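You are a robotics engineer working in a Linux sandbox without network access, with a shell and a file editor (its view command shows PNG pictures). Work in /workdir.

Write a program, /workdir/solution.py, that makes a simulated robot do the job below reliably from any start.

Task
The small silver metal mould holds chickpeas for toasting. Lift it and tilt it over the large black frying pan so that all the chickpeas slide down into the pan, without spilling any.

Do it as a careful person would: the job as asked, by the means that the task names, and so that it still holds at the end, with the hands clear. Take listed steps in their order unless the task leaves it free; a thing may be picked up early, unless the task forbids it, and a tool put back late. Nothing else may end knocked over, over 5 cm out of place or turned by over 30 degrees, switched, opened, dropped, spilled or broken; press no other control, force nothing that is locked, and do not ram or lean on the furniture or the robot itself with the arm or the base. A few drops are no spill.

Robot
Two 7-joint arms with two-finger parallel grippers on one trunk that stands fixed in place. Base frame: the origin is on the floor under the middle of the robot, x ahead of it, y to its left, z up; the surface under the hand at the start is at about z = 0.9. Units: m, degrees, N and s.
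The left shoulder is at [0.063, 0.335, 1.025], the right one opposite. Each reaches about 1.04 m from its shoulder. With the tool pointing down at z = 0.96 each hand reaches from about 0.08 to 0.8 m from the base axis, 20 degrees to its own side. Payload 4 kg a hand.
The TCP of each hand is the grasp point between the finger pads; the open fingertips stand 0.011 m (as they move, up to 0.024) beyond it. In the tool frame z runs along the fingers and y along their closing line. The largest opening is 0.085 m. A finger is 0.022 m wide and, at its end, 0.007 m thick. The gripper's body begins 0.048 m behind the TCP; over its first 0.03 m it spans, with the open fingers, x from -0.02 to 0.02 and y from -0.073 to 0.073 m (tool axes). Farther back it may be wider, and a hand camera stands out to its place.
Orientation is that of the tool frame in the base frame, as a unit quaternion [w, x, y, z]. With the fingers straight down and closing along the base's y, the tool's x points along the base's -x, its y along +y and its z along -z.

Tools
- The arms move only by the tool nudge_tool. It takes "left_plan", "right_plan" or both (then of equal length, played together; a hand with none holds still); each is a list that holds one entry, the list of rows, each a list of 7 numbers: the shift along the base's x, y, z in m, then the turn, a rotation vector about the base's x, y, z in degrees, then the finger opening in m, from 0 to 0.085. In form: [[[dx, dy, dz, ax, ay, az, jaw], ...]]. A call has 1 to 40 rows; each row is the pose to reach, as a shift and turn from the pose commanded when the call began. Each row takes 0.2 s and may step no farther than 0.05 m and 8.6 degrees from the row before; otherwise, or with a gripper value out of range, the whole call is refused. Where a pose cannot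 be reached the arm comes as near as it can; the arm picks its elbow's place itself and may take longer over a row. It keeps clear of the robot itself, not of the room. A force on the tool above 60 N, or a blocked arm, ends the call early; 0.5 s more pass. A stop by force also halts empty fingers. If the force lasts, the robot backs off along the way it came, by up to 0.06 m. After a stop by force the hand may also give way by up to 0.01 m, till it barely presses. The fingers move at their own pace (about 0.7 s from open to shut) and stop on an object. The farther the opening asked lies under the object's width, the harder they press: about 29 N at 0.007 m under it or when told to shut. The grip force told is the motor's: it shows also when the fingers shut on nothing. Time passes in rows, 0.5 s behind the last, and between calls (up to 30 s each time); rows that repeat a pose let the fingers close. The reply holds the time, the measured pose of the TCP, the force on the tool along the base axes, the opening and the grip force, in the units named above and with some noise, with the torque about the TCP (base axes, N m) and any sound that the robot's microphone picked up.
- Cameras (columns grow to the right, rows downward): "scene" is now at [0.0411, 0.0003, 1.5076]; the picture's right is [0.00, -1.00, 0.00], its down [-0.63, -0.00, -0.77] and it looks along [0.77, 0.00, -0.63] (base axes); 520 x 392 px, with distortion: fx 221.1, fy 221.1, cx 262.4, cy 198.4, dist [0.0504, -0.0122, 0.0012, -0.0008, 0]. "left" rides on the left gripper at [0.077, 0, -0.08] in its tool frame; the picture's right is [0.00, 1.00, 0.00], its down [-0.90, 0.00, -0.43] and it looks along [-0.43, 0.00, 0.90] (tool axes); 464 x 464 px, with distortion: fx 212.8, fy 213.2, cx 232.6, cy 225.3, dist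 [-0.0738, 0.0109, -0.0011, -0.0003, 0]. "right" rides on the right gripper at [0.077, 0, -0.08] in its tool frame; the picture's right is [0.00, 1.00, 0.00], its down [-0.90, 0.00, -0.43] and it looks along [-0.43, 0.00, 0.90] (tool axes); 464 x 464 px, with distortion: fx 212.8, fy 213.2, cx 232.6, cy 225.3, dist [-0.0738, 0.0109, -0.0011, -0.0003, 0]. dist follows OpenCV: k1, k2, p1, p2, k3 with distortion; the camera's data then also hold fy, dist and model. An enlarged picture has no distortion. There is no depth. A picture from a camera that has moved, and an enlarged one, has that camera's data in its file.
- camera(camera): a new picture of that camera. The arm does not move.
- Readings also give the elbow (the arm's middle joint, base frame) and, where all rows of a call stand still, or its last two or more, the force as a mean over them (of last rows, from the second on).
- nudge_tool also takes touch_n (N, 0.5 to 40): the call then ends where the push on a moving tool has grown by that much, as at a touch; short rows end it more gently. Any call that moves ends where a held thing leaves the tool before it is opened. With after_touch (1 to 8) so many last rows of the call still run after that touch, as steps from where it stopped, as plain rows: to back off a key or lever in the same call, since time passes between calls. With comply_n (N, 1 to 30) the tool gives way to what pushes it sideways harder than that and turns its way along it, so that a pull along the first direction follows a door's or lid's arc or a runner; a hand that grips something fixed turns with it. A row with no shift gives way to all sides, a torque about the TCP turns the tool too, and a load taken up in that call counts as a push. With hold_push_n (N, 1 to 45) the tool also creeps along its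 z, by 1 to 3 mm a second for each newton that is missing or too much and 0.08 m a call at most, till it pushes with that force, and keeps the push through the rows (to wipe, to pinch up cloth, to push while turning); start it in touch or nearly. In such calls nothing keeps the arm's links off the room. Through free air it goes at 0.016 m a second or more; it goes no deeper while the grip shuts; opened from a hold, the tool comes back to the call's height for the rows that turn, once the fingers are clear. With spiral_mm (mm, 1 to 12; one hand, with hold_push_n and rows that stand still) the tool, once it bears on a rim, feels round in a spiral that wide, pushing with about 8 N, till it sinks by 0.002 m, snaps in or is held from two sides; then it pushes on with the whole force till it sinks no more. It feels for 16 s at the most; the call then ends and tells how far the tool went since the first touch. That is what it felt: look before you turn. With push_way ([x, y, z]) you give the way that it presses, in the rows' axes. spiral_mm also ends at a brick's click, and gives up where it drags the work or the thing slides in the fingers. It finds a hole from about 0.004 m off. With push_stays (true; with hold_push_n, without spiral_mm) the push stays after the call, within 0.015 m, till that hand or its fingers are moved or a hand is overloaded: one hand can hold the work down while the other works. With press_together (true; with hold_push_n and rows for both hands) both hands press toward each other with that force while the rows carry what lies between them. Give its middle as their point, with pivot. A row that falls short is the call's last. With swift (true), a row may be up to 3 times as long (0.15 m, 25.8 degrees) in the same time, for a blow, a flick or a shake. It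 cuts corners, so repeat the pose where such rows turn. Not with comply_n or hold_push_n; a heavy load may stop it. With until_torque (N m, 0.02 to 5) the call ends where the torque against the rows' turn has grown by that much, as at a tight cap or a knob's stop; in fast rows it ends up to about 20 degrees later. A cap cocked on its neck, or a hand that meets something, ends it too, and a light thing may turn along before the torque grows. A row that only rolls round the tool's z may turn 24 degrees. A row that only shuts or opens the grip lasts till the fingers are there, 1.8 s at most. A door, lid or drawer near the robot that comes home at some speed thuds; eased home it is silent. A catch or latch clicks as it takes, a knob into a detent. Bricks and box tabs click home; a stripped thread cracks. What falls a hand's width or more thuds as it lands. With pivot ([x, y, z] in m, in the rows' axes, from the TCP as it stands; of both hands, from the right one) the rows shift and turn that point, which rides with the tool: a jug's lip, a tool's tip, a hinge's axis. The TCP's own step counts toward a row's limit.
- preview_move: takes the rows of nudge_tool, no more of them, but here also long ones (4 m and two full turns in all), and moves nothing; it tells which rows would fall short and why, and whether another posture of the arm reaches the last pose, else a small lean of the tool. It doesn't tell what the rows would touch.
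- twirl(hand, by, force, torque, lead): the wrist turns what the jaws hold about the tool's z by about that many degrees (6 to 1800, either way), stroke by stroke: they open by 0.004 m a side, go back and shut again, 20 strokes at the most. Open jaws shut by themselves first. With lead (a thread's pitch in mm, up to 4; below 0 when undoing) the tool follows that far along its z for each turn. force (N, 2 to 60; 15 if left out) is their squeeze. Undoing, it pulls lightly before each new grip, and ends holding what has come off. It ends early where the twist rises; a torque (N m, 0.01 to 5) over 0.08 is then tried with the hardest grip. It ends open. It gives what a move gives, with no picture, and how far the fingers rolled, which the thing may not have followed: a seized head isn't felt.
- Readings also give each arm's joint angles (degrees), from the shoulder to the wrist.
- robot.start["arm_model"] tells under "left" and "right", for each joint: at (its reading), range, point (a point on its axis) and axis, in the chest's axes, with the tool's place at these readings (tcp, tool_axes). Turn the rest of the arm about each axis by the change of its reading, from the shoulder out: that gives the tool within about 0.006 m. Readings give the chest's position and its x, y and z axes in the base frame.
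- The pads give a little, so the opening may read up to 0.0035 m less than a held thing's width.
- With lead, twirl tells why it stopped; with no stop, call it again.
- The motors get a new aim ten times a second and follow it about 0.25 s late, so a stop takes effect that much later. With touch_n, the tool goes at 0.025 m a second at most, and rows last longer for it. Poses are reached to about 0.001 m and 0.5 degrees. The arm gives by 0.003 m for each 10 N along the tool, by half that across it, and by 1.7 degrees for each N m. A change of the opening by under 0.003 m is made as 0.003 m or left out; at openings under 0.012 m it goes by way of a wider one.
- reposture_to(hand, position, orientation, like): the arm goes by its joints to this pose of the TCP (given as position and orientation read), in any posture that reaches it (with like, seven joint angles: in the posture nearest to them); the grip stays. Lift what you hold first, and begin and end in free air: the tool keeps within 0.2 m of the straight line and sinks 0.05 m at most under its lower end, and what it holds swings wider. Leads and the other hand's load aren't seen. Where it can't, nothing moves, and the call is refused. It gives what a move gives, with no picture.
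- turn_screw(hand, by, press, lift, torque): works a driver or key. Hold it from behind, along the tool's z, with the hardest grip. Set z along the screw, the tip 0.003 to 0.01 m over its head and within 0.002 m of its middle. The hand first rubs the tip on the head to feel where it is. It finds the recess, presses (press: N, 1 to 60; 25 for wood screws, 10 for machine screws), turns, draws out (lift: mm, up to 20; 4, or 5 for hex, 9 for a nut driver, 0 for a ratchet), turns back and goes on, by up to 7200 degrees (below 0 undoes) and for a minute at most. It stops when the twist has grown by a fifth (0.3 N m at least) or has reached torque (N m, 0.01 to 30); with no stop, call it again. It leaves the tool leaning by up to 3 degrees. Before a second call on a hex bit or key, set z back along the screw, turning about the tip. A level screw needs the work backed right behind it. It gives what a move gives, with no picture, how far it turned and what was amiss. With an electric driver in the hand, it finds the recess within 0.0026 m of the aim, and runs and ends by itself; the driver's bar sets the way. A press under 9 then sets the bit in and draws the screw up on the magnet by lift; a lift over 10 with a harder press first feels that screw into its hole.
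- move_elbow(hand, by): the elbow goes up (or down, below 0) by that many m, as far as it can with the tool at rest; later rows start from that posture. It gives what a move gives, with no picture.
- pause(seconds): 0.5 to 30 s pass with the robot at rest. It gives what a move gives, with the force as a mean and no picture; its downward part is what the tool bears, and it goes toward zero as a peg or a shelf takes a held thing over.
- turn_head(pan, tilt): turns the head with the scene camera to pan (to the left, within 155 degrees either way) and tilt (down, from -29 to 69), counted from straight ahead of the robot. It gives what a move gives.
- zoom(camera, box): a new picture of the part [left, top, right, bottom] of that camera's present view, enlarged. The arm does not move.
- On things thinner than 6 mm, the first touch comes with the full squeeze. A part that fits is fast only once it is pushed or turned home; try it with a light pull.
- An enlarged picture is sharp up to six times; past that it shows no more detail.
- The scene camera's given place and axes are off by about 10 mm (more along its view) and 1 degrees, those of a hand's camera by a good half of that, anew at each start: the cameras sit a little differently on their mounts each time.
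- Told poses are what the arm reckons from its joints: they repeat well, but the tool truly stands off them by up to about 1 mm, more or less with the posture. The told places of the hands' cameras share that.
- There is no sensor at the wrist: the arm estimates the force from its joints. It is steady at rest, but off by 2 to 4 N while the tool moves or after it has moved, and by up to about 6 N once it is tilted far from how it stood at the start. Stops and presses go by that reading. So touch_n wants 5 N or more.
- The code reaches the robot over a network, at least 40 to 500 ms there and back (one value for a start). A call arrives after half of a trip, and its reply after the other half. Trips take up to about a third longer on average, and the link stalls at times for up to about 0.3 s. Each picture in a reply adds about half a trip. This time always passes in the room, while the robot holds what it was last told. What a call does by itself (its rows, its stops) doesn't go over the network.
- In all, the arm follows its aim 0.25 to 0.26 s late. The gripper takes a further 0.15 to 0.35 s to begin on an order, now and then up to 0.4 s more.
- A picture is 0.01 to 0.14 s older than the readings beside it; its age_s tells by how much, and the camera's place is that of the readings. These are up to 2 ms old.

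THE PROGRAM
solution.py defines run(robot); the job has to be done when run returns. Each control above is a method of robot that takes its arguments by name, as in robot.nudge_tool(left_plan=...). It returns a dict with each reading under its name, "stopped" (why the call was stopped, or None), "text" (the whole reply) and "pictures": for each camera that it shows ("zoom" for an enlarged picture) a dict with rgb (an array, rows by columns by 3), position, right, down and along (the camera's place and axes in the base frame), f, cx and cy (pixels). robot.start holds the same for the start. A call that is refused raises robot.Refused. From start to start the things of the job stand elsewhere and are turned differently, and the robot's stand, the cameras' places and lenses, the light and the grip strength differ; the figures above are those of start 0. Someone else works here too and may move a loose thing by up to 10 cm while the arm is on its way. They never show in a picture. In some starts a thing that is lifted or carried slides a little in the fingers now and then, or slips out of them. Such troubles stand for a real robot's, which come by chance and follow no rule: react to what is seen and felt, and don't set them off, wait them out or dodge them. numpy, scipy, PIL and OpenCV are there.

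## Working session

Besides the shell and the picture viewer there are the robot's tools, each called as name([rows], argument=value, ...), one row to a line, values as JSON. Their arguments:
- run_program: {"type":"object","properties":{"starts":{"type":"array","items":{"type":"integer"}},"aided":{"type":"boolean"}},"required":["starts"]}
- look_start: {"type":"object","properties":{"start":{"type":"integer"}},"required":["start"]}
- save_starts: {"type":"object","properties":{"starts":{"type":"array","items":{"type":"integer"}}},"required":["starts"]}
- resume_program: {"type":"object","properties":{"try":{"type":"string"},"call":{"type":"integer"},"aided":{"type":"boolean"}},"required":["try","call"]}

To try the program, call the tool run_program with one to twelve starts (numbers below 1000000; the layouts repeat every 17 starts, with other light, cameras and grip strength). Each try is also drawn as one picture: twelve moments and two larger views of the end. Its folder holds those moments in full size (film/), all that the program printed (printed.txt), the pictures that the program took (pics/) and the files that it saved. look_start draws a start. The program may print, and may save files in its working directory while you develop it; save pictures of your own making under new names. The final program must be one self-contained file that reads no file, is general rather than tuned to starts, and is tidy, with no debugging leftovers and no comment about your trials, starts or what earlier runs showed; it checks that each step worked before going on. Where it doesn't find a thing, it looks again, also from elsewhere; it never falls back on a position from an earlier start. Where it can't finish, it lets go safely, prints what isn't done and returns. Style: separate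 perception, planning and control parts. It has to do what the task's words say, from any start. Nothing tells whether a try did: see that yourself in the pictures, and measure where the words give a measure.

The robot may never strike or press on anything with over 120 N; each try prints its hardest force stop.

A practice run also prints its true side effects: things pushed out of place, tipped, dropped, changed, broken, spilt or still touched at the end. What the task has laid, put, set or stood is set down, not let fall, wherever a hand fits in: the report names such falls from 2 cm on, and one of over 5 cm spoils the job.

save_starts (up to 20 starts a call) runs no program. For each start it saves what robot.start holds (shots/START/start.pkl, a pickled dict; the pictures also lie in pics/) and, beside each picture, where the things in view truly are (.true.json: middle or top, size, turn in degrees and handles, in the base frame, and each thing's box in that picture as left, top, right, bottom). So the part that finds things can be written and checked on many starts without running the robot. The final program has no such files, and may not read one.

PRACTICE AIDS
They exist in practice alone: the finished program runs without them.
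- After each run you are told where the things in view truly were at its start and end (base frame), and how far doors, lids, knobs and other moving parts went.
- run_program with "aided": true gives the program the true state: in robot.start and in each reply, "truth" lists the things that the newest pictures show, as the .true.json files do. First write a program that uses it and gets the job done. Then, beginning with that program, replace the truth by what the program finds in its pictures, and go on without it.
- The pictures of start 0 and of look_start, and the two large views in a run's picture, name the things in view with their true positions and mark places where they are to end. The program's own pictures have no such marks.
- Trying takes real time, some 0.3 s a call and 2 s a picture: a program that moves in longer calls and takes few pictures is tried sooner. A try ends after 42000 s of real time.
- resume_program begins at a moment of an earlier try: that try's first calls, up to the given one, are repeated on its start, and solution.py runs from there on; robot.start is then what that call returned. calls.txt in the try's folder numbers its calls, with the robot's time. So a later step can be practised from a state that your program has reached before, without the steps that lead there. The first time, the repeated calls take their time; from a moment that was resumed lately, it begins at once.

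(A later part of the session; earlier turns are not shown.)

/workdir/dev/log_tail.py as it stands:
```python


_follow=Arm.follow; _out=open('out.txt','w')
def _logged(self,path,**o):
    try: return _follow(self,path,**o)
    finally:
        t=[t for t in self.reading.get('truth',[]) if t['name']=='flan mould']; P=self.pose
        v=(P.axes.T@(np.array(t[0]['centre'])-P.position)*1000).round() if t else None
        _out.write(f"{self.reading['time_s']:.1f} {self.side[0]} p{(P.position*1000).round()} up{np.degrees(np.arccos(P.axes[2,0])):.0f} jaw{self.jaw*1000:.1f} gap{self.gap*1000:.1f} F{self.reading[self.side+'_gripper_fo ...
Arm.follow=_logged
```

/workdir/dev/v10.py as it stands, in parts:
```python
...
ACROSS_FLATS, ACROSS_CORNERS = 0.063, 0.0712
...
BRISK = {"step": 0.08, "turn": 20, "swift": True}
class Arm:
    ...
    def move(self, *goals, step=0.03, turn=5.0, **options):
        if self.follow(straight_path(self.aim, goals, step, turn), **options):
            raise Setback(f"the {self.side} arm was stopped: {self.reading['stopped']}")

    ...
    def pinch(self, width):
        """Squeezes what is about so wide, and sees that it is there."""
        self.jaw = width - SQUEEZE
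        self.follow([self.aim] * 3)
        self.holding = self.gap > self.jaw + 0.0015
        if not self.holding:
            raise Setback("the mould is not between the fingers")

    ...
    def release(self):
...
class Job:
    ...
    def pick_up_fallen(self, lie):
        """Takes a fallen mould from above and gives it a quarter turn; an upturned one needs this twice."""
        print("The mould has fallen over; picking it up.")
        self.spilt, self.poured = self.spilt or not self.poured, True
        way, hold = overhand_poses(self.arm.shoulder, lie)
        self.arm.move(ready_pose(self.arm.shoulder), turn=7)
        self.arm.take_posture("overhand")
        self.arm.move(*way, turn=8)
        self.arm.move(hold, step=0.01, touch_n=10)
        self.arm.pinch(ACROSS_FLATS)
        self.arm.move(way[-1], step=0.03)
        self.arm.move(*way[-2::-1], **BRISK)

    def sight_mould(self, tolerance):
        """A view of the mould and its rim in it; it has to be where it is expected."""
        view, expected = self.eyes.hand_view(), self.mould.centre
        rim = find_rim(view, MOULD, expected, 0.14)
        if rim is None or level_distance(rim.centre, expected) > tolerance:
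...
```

```bash
cd /workdir; sed -e 's/^MODES=.*/MODES=[(20,175,.975),(15,178,.972)]/' dev/tip_tail.py > dev/tip_tail2.py; cat dev/v10.py dev/log_tail.py dev/tip_tail2.py > solution.py; tail -12 solution.py
```

```text
    print('harness',pitch,roll,z)
    arm.carry(Pose(at_height(self.home,1.06),tool_axes(h,pitch,roll/2)),Pose(at_height(self.home,1.06),tool_axes(h,pitch,roll)),Pose(at_height(self.home,z),tool_axes(h,pitch,roll)),turn=8)
    arm.release(); arm.rise(1.06); arm.move(Pose(at_height(self.home,1.08),tool_axes(h,pitch,roll/2)),carrying_pose(arm.shoulder,self.home),turn=8)
    raise Setback('harness')
Job.stand_back=_tip
MODES=[(20,175,.975),(15,178,.972)]
_ff=Job.pick_up_fallen
def _f(self,lie):
    r=self.eyes.robot.turn_head(pan=0,tilt=42); self.eyes.head=(0,42)
    print('lie',(lie.middle*1000).round(),lie.heading,'truth',[(np.round(t['centre'],3).tolist(),t['tilt']) for t in r.get('truth',[]) if t['name']=='flan mould'])
    _ff(self,lie)
Job.pick_up_fallen=_f
```

run_program(starts=[0,3,7,12], aided=true)

```text
start 0: the program ran to its end; ended at 143 s after 69 calls; force stops 0; side effects: none; picture: runs/031_start0/film.png
truly, at the start (base frame, m): flan mould middle [0.452, 0.338, 0.924], turned -121.0 degrees; large frying pan middle [0.837, -0.283, 0.951], turned -98.0 degrees; dishwasher delay button middle [0.388, 0.176, 0.783], slid to -0.0 (shut 0.0, open 0.002); dishwasher half load button middle [0.388, 0.139, 0.783], slid to -0.0 (shut 0.0, open 0.002); oven function knob middle [0.412, -0.223, 0.8], turned to 0.0 degrees (shut 0.0, open 180.0); dishwasher start button middle [0.388, 0.041, 0.783], slid to -0.0 (shut 0.0, open 0.002)
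truly, at the end (base frame, m): flan mould middle [0.451, 0.34, 0.924], turned -123.0 degrees; large frying pan middle [0.837, -0.283, 0.951], turned -98.0 degrees; sponge middle [0.46, -0.75, 0.916]; dishwasher quick button middle [0.388, 0.373, 0.783], slid to -0.0 (shut 0.0, open 0.002); dishwasher intensive button middle [0.388, 0.405, 0.783], slid to -0.0 (shut 0.0, open 0.002); dishwasher auto button middle [0.388, 0.437, 0.783], slid to -0.0 (shut 0.0, open 0.002); saucepan middle [0.601, -0.402, 0.967], turned 75.0 degrees; dishwasher eco button middle [0.388, 0.469, 0.783], slid to -0.0 (shut 0.0, open 0.002); front right ring knob middle [0.412, -0.58, 0.8], turned to 0.0 degrees (shut 0.0, open 240.0); dishwasher delay button middle [0.388, 0.176, 0.783], slid to -0.0 (shut 0.0, open 0.002); dishwasher power button middle [0.388, 0.513, 0.783], slid to -0.0 (shut 0.0, open 0.002); back right ring knob middle [0.412, -0.511, 0.8], turned to 0.0 degrees (shut 0.0, open 240.0); dishwasher half load button middle [0.388, 0.139, 0.783], slid to -0.0 (shut 0.0, open 0.002); tongs arm middle [0.876, 0.439, 0.996], turned to 0.2 degrees (shut 0.0, open 18.0); microwave door middle [0.578, -0.934, 1.051], turned to 0.0 degrees (shut 0.0, open 100.0); back left ring knob middle [0.412, -0.442, 0.8], turned to 0.0 degrees (shut 0.0, open 240.0)
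truly, parts that move: dishwasher delay button slides from 0 (shut) to 2 (open) mm: -0 at the start, -0 to -0 on the way, -0 at the end; dishwasher half load button slides from 0 (shut) to 2 (open) mm: -0 at the start, -0 to -0 on the way, -0 at the end; oven function knob turns from 0 (shut) to 180 (open) degrees: 0 at the start, 0 to 0 on the way, 0 at the end; dishwasher start button slides from 0 (shut) to 2 (open) mm: -0 at the start, -0 to -0 on the way, -0 at the end; front right ring knob turns from 0 (shut) to 240 (open) degrees: 0 at the start, 0 to 0 on the way, 0 at the end; back right ring knob turns from 0 (shut) to 240 (open) degrees: 0 at the start, 0 to 0 on the way, 0 at the end; microwave door turns from 0 (shut) to 100 (open) degrees: 0 at the start, 0 to 0 on the way, 0 at the end; back left ring knob turns from 0 (shut) to 240 (open) degrees: 0 at the start, 0 to 0 on the way, 0 at the end
harness 15 178 0.972
Setback: the left arm falls short of its pose.
The mould is empty and the chickpeas lie in the pan.

start 3: the program ran to its end; ended at 111 s after 60 calls; force stops 0; side effects: none; picture: runs/031_start3/film.png
truly, at the start (base frame, m): flan mould middle [0.44, 0.217, 0.924], turned -99.0 degrees; large frying pan middle [0.837, -0.283, 0.951], turned -98.0 degrees; oven function knob middle [0.412, -0.223, 0.8], turned to 0.0 degrees (shut 0.0, open 180.0); dishwasher half load button middle [0.388, 0.139, 0.783], slid to -0.0 (shut 0.0, open 0.002); dishwasher delay button middle [0.388, 0.176, 0.783], slid to -0.0 (shut 0.0, open 0.002); dishwasher start button middle [0.388, 0.041, 0.783], slid to -0.0 (shut 0.0, open 0.002); oven temperature knob middle [0.412, -0.293, 0.8], turned to 0.0 degrees (shut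 0.0, open 275.0)
truly, at the end (base frame, m): flan mould middle [0.439, 0.216, 0.924], turned -86.0 degrees; large frying pan middle [0.837, -0.283, 0.951], turned -98.0 degrees; sponge middle [0.46, -0.75, 0.916]; dishwasher quick button middle [0.388, 0.373, 0.783], slid to -0.0 (shut 0.0, open 0.002); dishwasher intensive button middle [0.388, 0.405, 0.783], slid to -0.0 (shut 0.0, open 0.002); dishwasher auto button middle [0.388, 0.437, 0.783], slid to -0.0 (shut 0.0, open 0.002); dishwasher eco button middle [0.388, 0.469, 0.783], slid to -0.0 (shut 0.0, open 0.002); saucepan middle [0.601, -0.402, 0.967], turned 75.0 degrees; dishwasher delay button middle [0.388, 0.176, 0.783], slid to -0.0 (shut 0.0, open 0.002); dishwasher power button middle [0.388, 0.513, 0.783], slid to -0.0 (shut 0.0, open 0.002); front right ring knob middle [0.412, -0.58, 0.8], turned to 0.0 degrees (shut 0.0, open 240.0); back right ring knob middle [0.412, -0.511, 0.8], turned to 0.0 degrees (shut 0.0, open 240.0); dishwasher half load button middle [0.388, 0.139, 0.783], slid to -0.0 (shut 0.0, open 0.002); tongs arm middle [0.876, 0.439, 0.996], turned to 0.2 degrees (shut 0.0, open 18.0); back left ring knob middle [0.412, -0.442, 0.8], turned to 0.0 degrees (shut 0.0, open 240.0)
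truly, parts that move: oven function knob turns from 0 (shut) to 180 (open) degrees: 0 at the start, 0 to 0 on the way, 0 at the end; dishwasher half load button slides from 0 (shut) to 2 (open) mm: -0 at the start, -0 to -0 on the way, -0 at the end; dishwasher delay button slides from 0 (shut) to 2 (open) mm: -0 at the start, -0 to -0 on the way, -0 at the end; dishwasher start button slides from 0 (shut) to 2 (open) mm: -0 at the start, -0 to -0 on the way, -0 at the end; oven temperature knob turns from 0 (shut) to 275 (open) degrees: 0 at the start, 0 to 0 on the way, 0 at the end; front right ring knob turns from 0 (shut) to 240 (open) degrees: 0 at the start, 0 to 0 on the way, 0 at the end; back right ring knob turns from 0 (shut) to 240 (open) degrees: 0 at the start, 0 to 0 on the way, 0 at the end; back left ring knob turns from 0 (shut) to 240 (open) degrees: 0 at the start, 0 to 0 on the way, 0 at the end
harness 20 175 0.975
Setback: the left arm was stopped: stopped in row 21 (left hand): the arm was blocked (upper arm on something outside); the commanded pose is now the measured one.
The mould is empty and the chickpeas lie in the pan.

start 7: the program ran to its end; ended at 306 s after 132 calls; force stops 0; side effects: none; picture: runs/031_start7/film.png
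truly, at the start (base frame, m): flan mould middle [0.692, 0.176, 0.924], turned 137.0 degrees; large frying pan middle [0.787, -0.283, 0.951], turned -98.0 degrees; oven function knob middle [0.362, -0.223, 0.8], turned to 0.0 degrees (shut 0.0, open 180.0); oven temperature knob middle [0.362, -0.293, 0.8], turned to 0.0 degrees (shut 0.0, open 275.0); saucepan middle [0.551, -0.402, 0.967], turned 75.0 degrees
truly, at the end (base frame, m): flan mould middle [0.69, 0.177, 0.924], turned -21.0 degrees; large frying pan middle [0.787, -0.283, 0.951], turned -98.0 degrees; sponge middle [0.41, -0.75, 0.916]; saucepan middle [0.551, -0.402, 0.967], turned 75.0 degrees; tongs arm middle [0.826, 0.439, 0.996], turned to 0.2 degrees (shut 0.0, open 18.0); dishwasher quick button middle [0.338, 0.373, 0.783], slid to -0.0 (shut 0.0, open 0.002); dishwasher intensive button middle [0.338, 0.405, 0.783], slid to -0.0 (shut 0.0, open 0.002); kitchen tongs middle [0.854, 0.432, 1.02], turned 167.0 degrees; front right ring knob middle [0.362, -0.58, 0.8], turned to 0.0 degrees (shut 0.0, open 240.0); dishwasher auto button middle [0.338, 0.437, 0.783], slid to -0.0 (shut 0.0, open 0.002); back right ring knob middle [0.362, -0.511, 0.8], turned to 0.0 degrees (shut 0.0, open 240.0); dishwasher eco button middle [0.338, 0.469, 0.783], slid to -0.0 (shut 0.0, open 0.002); nylon scraper middle [0.841, 0.509, 1.011], turned 73.0 degrees; dishwasher delay button middle [0.338, 0.176, 0.783], slid to -0.0 (shut 0.0, open 0.002); back left ring knob middle [0.362, -0.442, 0.8], turned to 0.0 degrees (shut 0.0, open 240.0); wooden fork middle [0.852, 0.526, 1.029], turned 88.0 degrees
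truly, parts that move: oven function knob turns from 0 (shut) to 180 (open) degrees: 0 at the start, 0 to 0 on the way, 0 at the end; oven temperature knob turns from 0 (shut) to 275 (open) degrees: 0 at the start, 0 to 0 on the way, 0 at the end; front right ring knob turns from 0 (shut) to 240 (open) degrees: 0 at the start, 0 to 0 on the way, 0 at the end; back right ring knob turns from 0 (shut) to 240 (open) degrees: 0 at the start, 0 to 0 on the way, 0 at the end; back left ring knob turns from 0 (shut) to 240 (open) degrees: 0 at the start, 0 to 0 on the way, 0 at the end; tongs arm turns from 0 (shut) to 18 (open) degrees: 0.2 at the start, 0.2 to 0.2 on the way, 0.2 at the end; dishwasher quick button slides from 0 (shut) to 2 (open) mm: -0 at the start, -0 to -0 on the way, -0 at the end; dishwasher intensive button slides from 0 (shut) to 2 (open) mm: -0 at the start, -0 to -0 on the way, -0 at the end
harness 15 178 0.972
Setback: harness.
lie [652. 204. 929.] None truth [([0.652, 0.202, 0.924], 180)]
The mould has fallen over; picking it up.
Setback: the mould is not between the fingers.
Setback while backing off: the left arm was stopped: stopped in row 7 (left hand): the arm was blocked; the commanded pose is now the measured one.
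Setback: the left arm was stopped: stopped in row 2 (left hand): the arm was blocked; the commanded pose is now the measured one.
Setback while backing off: the left arm was stopped: stopped in row 2 (left hand): the arm was blocked (forearm on something outside); the commanded pose is now the measured one.
Setback: the left arm was stopped: stopped in row 3 (left hand): the arm was blocked; the commanded pose is now the measured one.
Setback while backing off: the left arm was stopped: stopped in row 2 (left hand): the arm was blocked; the commanded pose is now the measured one.
lie [733. 249. 929.] None truth [([0.733, 0.248, 0.924], 180)]
The mould has fallen over; picking it up.
Setback: the left arm falls short of its pose.
Setback: the mould is not where it was expected.
lie [704. 183. 929.] 320 truth [([0.704, 0.181, 0.929], 82)]
The mould has fallen over; picking it up.
The mould is empty and the chickpeas lie in the pan.

start 12: the program ran to its end; ended at 106 s after 57 calls; force stops 0; side effects: none; picture: runs/031_start12/film.png
truly, at the start (base frame, m): flan mould middle [0.366, 0.209, 0.924], turned 148.0 degrees; large frying pan middle [0.787, -0.283, 0.951], turned -98.0 degrees; oven function knob middle [0.362, -0.223, 0.8], turned to 0.0 degrees (shut 0.0, open 180.0); dishwasher half load button middle [0.338, 0.139, 0.783], slid to -0.0 (shut 0.0, open 0.002); dishwasher delay button middle [0.338, 0.176, 0.783], slid to -0.0 (shut 0.0, open 0.002); dishwasher start button middle [0.338, 0.041, 0.783], slid to -0.0 (shut 0.0, open 0.002); oven temperature knob middle [0.362, -0.293, 0.8], turned to 0.0 degrees (shut 0.0, open 275.0)
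truly, at the end (base frame, m): flan mould middle [0.365, 0.208, 0.924], turned 142.0 degrees; large frying pan middle [0.787, -0.283, 0.951], turned -98.0 degrees; sponge middle [0.41, -0.75, 0.916]; saucepan middle [0.551, -0.402, 0.967], turned 75.0 degrees; tongs arm middle [0.826, 0.439, 0.996], turned to 0.2 degrees (shut 0.0, open 18.0); dishwasher quick button middle [0.338, 0.373, 0.783], slid to -0.0 (shut 0.0, open 0.002); dishwasher intensive button middle [0.338, 0.405, 0.783], slid to -0.0 (shut 0.0, open 0.002); kitchen tongs middle [0.854, 0.432, 1.02], turned 167.0 degrees; front right ring knob middle [0.362, -0.58, 0.8], turned to 0.0 degrees (shut 0.0, open 240.0); dishwasher auto button middle [0.338, 0.437, 0.783], slid to -0.0 (shut 0.0, open 0.002); back right ring knob middle [0.362, -0.511, 0.8], turned to 0.0 degrees (shut 0.0, open 240.0); dishwasher eco button middle [0.338, 0.469, 0.783], slid to -0.0 (shut 0.0, open 0.002); microwave door middle [0.528, -0.934, 1.051], turned to 0.0 degrees (shut 0.0, open 100.0); nylon scraper middle [0.841, 0.509, 1.011], turned 73.0 degrees; dishwasher delay button middle [0.338, 0.176, 0.783], slid to -0.0 (shut 0.0, open 0.002); wooden fork middle [0.852, 0.526, 1.029], turned 88.0 degrees
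truly, parts that move: oven function knob turns from 0 (shut) to 180 (open) degrees: 0 at the start, 0 to 0 on the way, 0 at the end; dishwasher half load button slides from 0 (shut) to 2 (open) mm: -0 at the start, -0 to -0 on the way, -0 at the end; dishwasher delay button slides from 0 (shut) to 2 (open) mm: -0 at the start, -0 to -0 on the way, -0 at the end; dishwasher start button slides from 0 (shut) to 2 (open) mm: -0 at the start, -0 to -0 on the way, -0 at the end; oven temperature knob turns from 0 (shut) to 275 (open) degrees: 0 at the start, 0 to 0 on the way, 0 at the end; front right ring knob turns from 0 (shut) to 240 (open) degrees: 0 at the start, 0 to 0 on the way, 0 at the end; back right ring knob turns from 0 (shut) to 240 (open) degrees: 0 at the start, 0 to 0 on the way, 0 at the end; microwave door turns from 0 (shut) to 100 (open) degrees: 0 at the start, 0 to 0 on the way, 0 at the end
harness 20 175 0.975
Setback: the left arm was stopped: stopped in row 9 (left hand): the arm was blocked (upper arm on something outside); the commanded pose is now the measured one.
The mould is empty and the chickpeas lie in the pan.
```

```bash
cd /workdir; cp dev/v10.py solution.py; sed -n '28,200p' runs/031_start7/out.txt | sed -E 's/\. +/,/g; s/the commanded pose.*//' | cut -c1-170
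```

```text
108.0 l p[ 692,177,1090.] up19 jaw85.0 gap85.1 F0 m[-172,9,11.] t180 y13 
109.1 l p[ 692,177,1090.] up19 jaw85.0 gap85.1 F0 m[-172,9,11.] t180 y13 
110.2 l p[ 692,177,1110.] up19 jaw85.0 gap85.1 F0 m[-191,9,18.] t180 y13 
112.3 l p[ 482,335,1155.] up19 jaw85.0 gap85.1 F0 m[-149,-23,278.] t180 y14 
123.0 l p[ 359,631,1155.] up25 jaw85.0 gap85.1 F0 m[-88,427,365.] t180 y-2 
128.5 l p[ 618,224,1030.] up58 jaw85.0 gap85.1 F0 m[-22,-6,111.] t180 y16 
132.4 l p[ 483,334,1155.] up25 jaw85.0 gap85.1 F0 m[-121,-24,291.] t180 y13 
145.3 l p[ 656,204,1032.] up93 jaw85.0 gap85.1 F0 m[  2,2,108.] t180 y-6 
149.9 l p[652,204,931.] up93 jaw85.0 gap85.1 F0 m[ 70,-60,3.] t180 y-5 
151.8 l p[651,204,932.] up93 jaw54.0 gap54.0 F0 m[ 71,-60,4.] t180 y-5 
153.3 l p[651,204,932.] up93 jaw85.0 gap85.1 F0 m[ 71,-60,4.] t180 y-5 
154.4 l p[651,204,952.] up93 jaw85.0 gap85.1 F0 m[ 72,-60,24.] t180 y-5 
156.5 l p[ 651,205,1070.] up93 jaw85.0 gap85.1 F0 m[ 78,-61,142.] t180 y-5 stopped in row 7 (left hand): the arm was blocked; 
157.6 l p[ 642,212,1071.] up93 jaw85.0 gap85.1 F0 m[ 90,-56,142.] t180 y-7 stopped in row 2 (left hand): the arm was blocked; 
158.6 l p[ 642,211,1071.] up93 jaw85.0 gap85.1 F0 m[ 89,-57,142.] t180 y-7 
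159.7 l p[ 641,211,1071.] up94 jaw85.0 gap85.1 F0 m[ 91,-57,141.] t180 y-9 stopped in row 2 (left hand): the arm was blocked (forearm on something outside); 
160.8 l p[ 620,224,1075.] up95 jaw85.0 gap85.1 F0 m[117,-48,141.] t180 y-9 stopped in row 3 (left hand): the arm was blocked; 
161.9 l p[ 620,225,1074.] up95 jaw85.0 gap85.1 F0 m[117,-48,141.] t180 y-9 
162.9 l p[ 619,224,1074.] up95 jaw85.0 gap85.1 F0 m[119,-49,139.] t180 y-9 stopped in row 2 (left hand): the arm was blocked; 
165.4 l p[ 483,334,1155.] up95 jaw85.0 gap85.1 F0 m[283,28,205.] t180 y-10 
179.1 l p[ 359,632,1154.] up25 jaw85.0 gap85.1 F0 m[-52,383,437.] t180 y-1 
185.6 l p[ 715,273,1031.] up58 jaw85.0 gap85.1 F0 m[-32,9,106.] t180 y22 
190.7 l p[ 482,334,1155.] up25 jaw85.0 gap85.1 F0 m[-108,-117,314.] t180 y14 
202.3 l p[ 724,251,1032.] up85 jaw85.0 gap85.1 F0 m[ -0,2,109.] t180 y-6 
207.1 l p[732,250,933.] up85 jaw85.0 gap85.1 F0 m[0,2,9.] t180 y-6 
209.6 l p[733,250,934.] up85 jaw54.0 gap59.2 F17 m[-1,1,10.] t180 y-3 
211.1 l p[ 723,251,1032.] up85 jaw54.0 gap59.2 F17 m[-1,1,9.] t180 y-0 
212.9 l p[ 633,263,1091.] up65 jaw54.0 gap59.2 F17 m[-0,0,10.] t160 y0 
215.9 l p[692,176,947.] up19 jaw54.0 gap59.2 F17 m[ 0,0,11.] t114 y16 
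218.2 l p[ 691,177,1085.] up19 jaw54.0 gap59.2 F17 m[ 0,0,10.] t114 y16 
220.1 l p[691,177,946.] up19 jaw54.0 gap58.8 F17 m[ 1,0,11.] t115 y16 
221.8 l p[692,178,941.] up19 jaw54.0 gap59.6 F19 m[ 8,1,10.] t116 y16 stopped in row 5 (left hand): the force on the tool changed by as much as was asked; 
223.0 l p[692,178,941.] up19 jaw54.0 gap59.6 F18 m[ 7,1,10.] t116 y16 stopped in row 2 (left hand): the force on the tool changed by as much as was asked; 
224.3 l p[692,178,941.] up20 jaw54.0 gap59.6 F18 m[ 7,1,11.] t116 y16 stopped in row 3 (left hand): the force on the tool changed by as much as was asked; 
225.8 l p[692,178,941.] up19 jaw85.0 gap85.1 F0 m[ -9,-10,10.] t81 y-19 
227.8 l p[ 670,198,1013.] up19 jaw85.0 gap85.1 F0 m[-68,-11,61.] t82 y-20 
228.6 l p[ 670,198,1013.] up19 jaw85.0 gap85.1 F0 m[-68,-11,61.] t82 y-20 
230.2 l p[ 670,198,1013.] up19 jaw85.0 gap85.1 F0 m[-68,-11,61.] t82 y-20 
231.3 l p[ 670,197,1033.] up19 jaw85.0 gap85.1 F0 m[-87,-12,68.] t82 y-20 
232.6 l p[ 670,197,1090.] up19 jaw85.0 gap85.1 F0 m[-140,-12,86.] t82 y-20 
234.7 l p[ 482,334,1155.] up19 jaw85.0 gap85.1 F0 m[-128,-41,325.] t82 y-19 
256.2 l p[ 359,632,1155.] up25 jaw85.0 gap85.1 F0 m[-62,448,410.] t82 y24 
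261.7 l p[ 676,193,1052.] up58 jaw85.0 gap85.1 F0 m[-41,-12,119.] t82 y-20 
267.2 l p[ 483,334,1154.] up25 jaw85.0 gap85.1 F0 m[-92,-49,335.] t82 y-21 
280.7 l p[ 691,176,1031.] up87 jaw85.0 gap85.1 F0 m[  1,1,103.] t82 y-11 
285.3 l p[703,183,931.] up87 jaw85.0 gap85.1 F0 m[2,1,2.] t82 y-11 
287.0 l p[703,183,932.] up87 jaw54.0 gap68.1 F29 m[2,0,3.] t82 y-11 
288.5 l p[ 691,177,1031.] up87 jaw54.0 gap68.1 F30 m[ 2,-0,2.] t82 y-11 
290.1 l p[ 606,205,1090.] up65 jaw54.0 gap68.1 F30 m[1,1,3.] t60 y20 
293.0 l p[692,177,942.] up19 jaw54.0 gap68.1 F30 m[2,0,3.] t14 y-23 
295.3 l p[691,177,929.] up19 jaw54.0 gap67.7 F30 m[2,1,4.] t13 y-23 stopped in row 6 (left hand): the force on the tool changed by as much as was asked; 
296.8 l p[691,177,929.] up19 jaw85.0 gap85.1 F0 m[-5,1,0.] t0 y-23 
298.7 l p[ 670,197,1014.] up19 jaw85.0 gap85.1 F0 m[-75,1,56.] t0 y-23 
299.6 l p[ 670,197,1013.] up19 jaw85.0 gap85.1 F0 m[-75,1,56.] t0 y-23 
301.1 l p[ 670,197,1013.] up19 jaw85.0 gap85.1 F0 m[-75,1,56.] t0 y-23 
302.2 l p[ 671,198,1034.] up19 jaw85.0 gap85.1 F0 m[-95,2,62.] t0 y-23 
303.5 l p[ 671,198,1091.] up19 jaw85.0 gap85.1 F0 m[-149,2,81.] t0 y-23 
305.6 l p[ 482,334,1155.] up19 jaw85.0 gap85.1 F0 m[-133,-31,320.] t0 y-23 
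```

View /workdir/runs/031_start7/film.png

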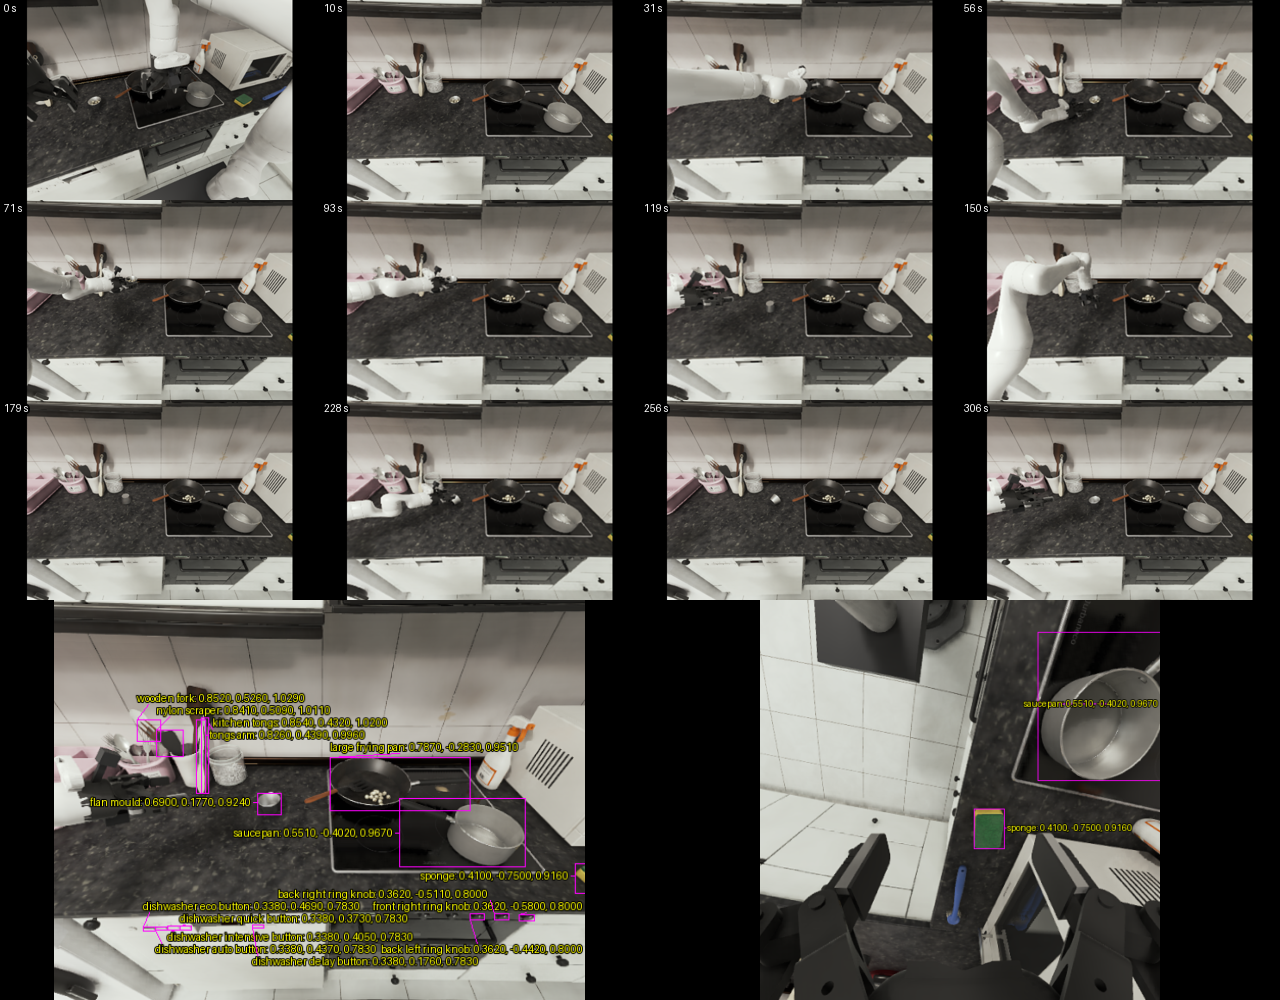

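```bash
cd /workdir; python - <<'E'
s=open('dev/v10.py').read()
old='''        self.arm.move(hold, step=0.01, touch_n=10)
        self.arm.pinch(ACROSS_FLATS)
        self.arm.move(way[-1], step=0.03)
        self.arm.move(*way[-2::-1], **BRISK)
'''
new='''        try:
            self.arm.move(hold, step=0.01, touch_n=10)
            self.arm.pinch(ACROSS_FLATS)
        finally:
            if not self.arm.holding:
                self.arm.release()
            self.arm.move(way[-1], step=0.03)
            self.arm.move(*way[-2::-1], **BRISK)
'''
assert old in s
s=s.replace(old,new)
old='''        """Takes a fallen mould from above and gives it a quarter turn; an upturned one needs this twice."""
'''
new='''        """Takes a fallen mould from above and gives it a quarter turn; an upturned one needs this twice.

        Holding it or not, the hand goes back the way it came, to keep the wrist out of wall cupboards.
        """
'''
assert old in s
s=s.replace(old,new)
open('dev/v10.py','w').write(s)
E
cp dev/v10.py solution.py; python -c "import ast;ast.parse(open('solution.py').read())"
```

```text
(no output)
```

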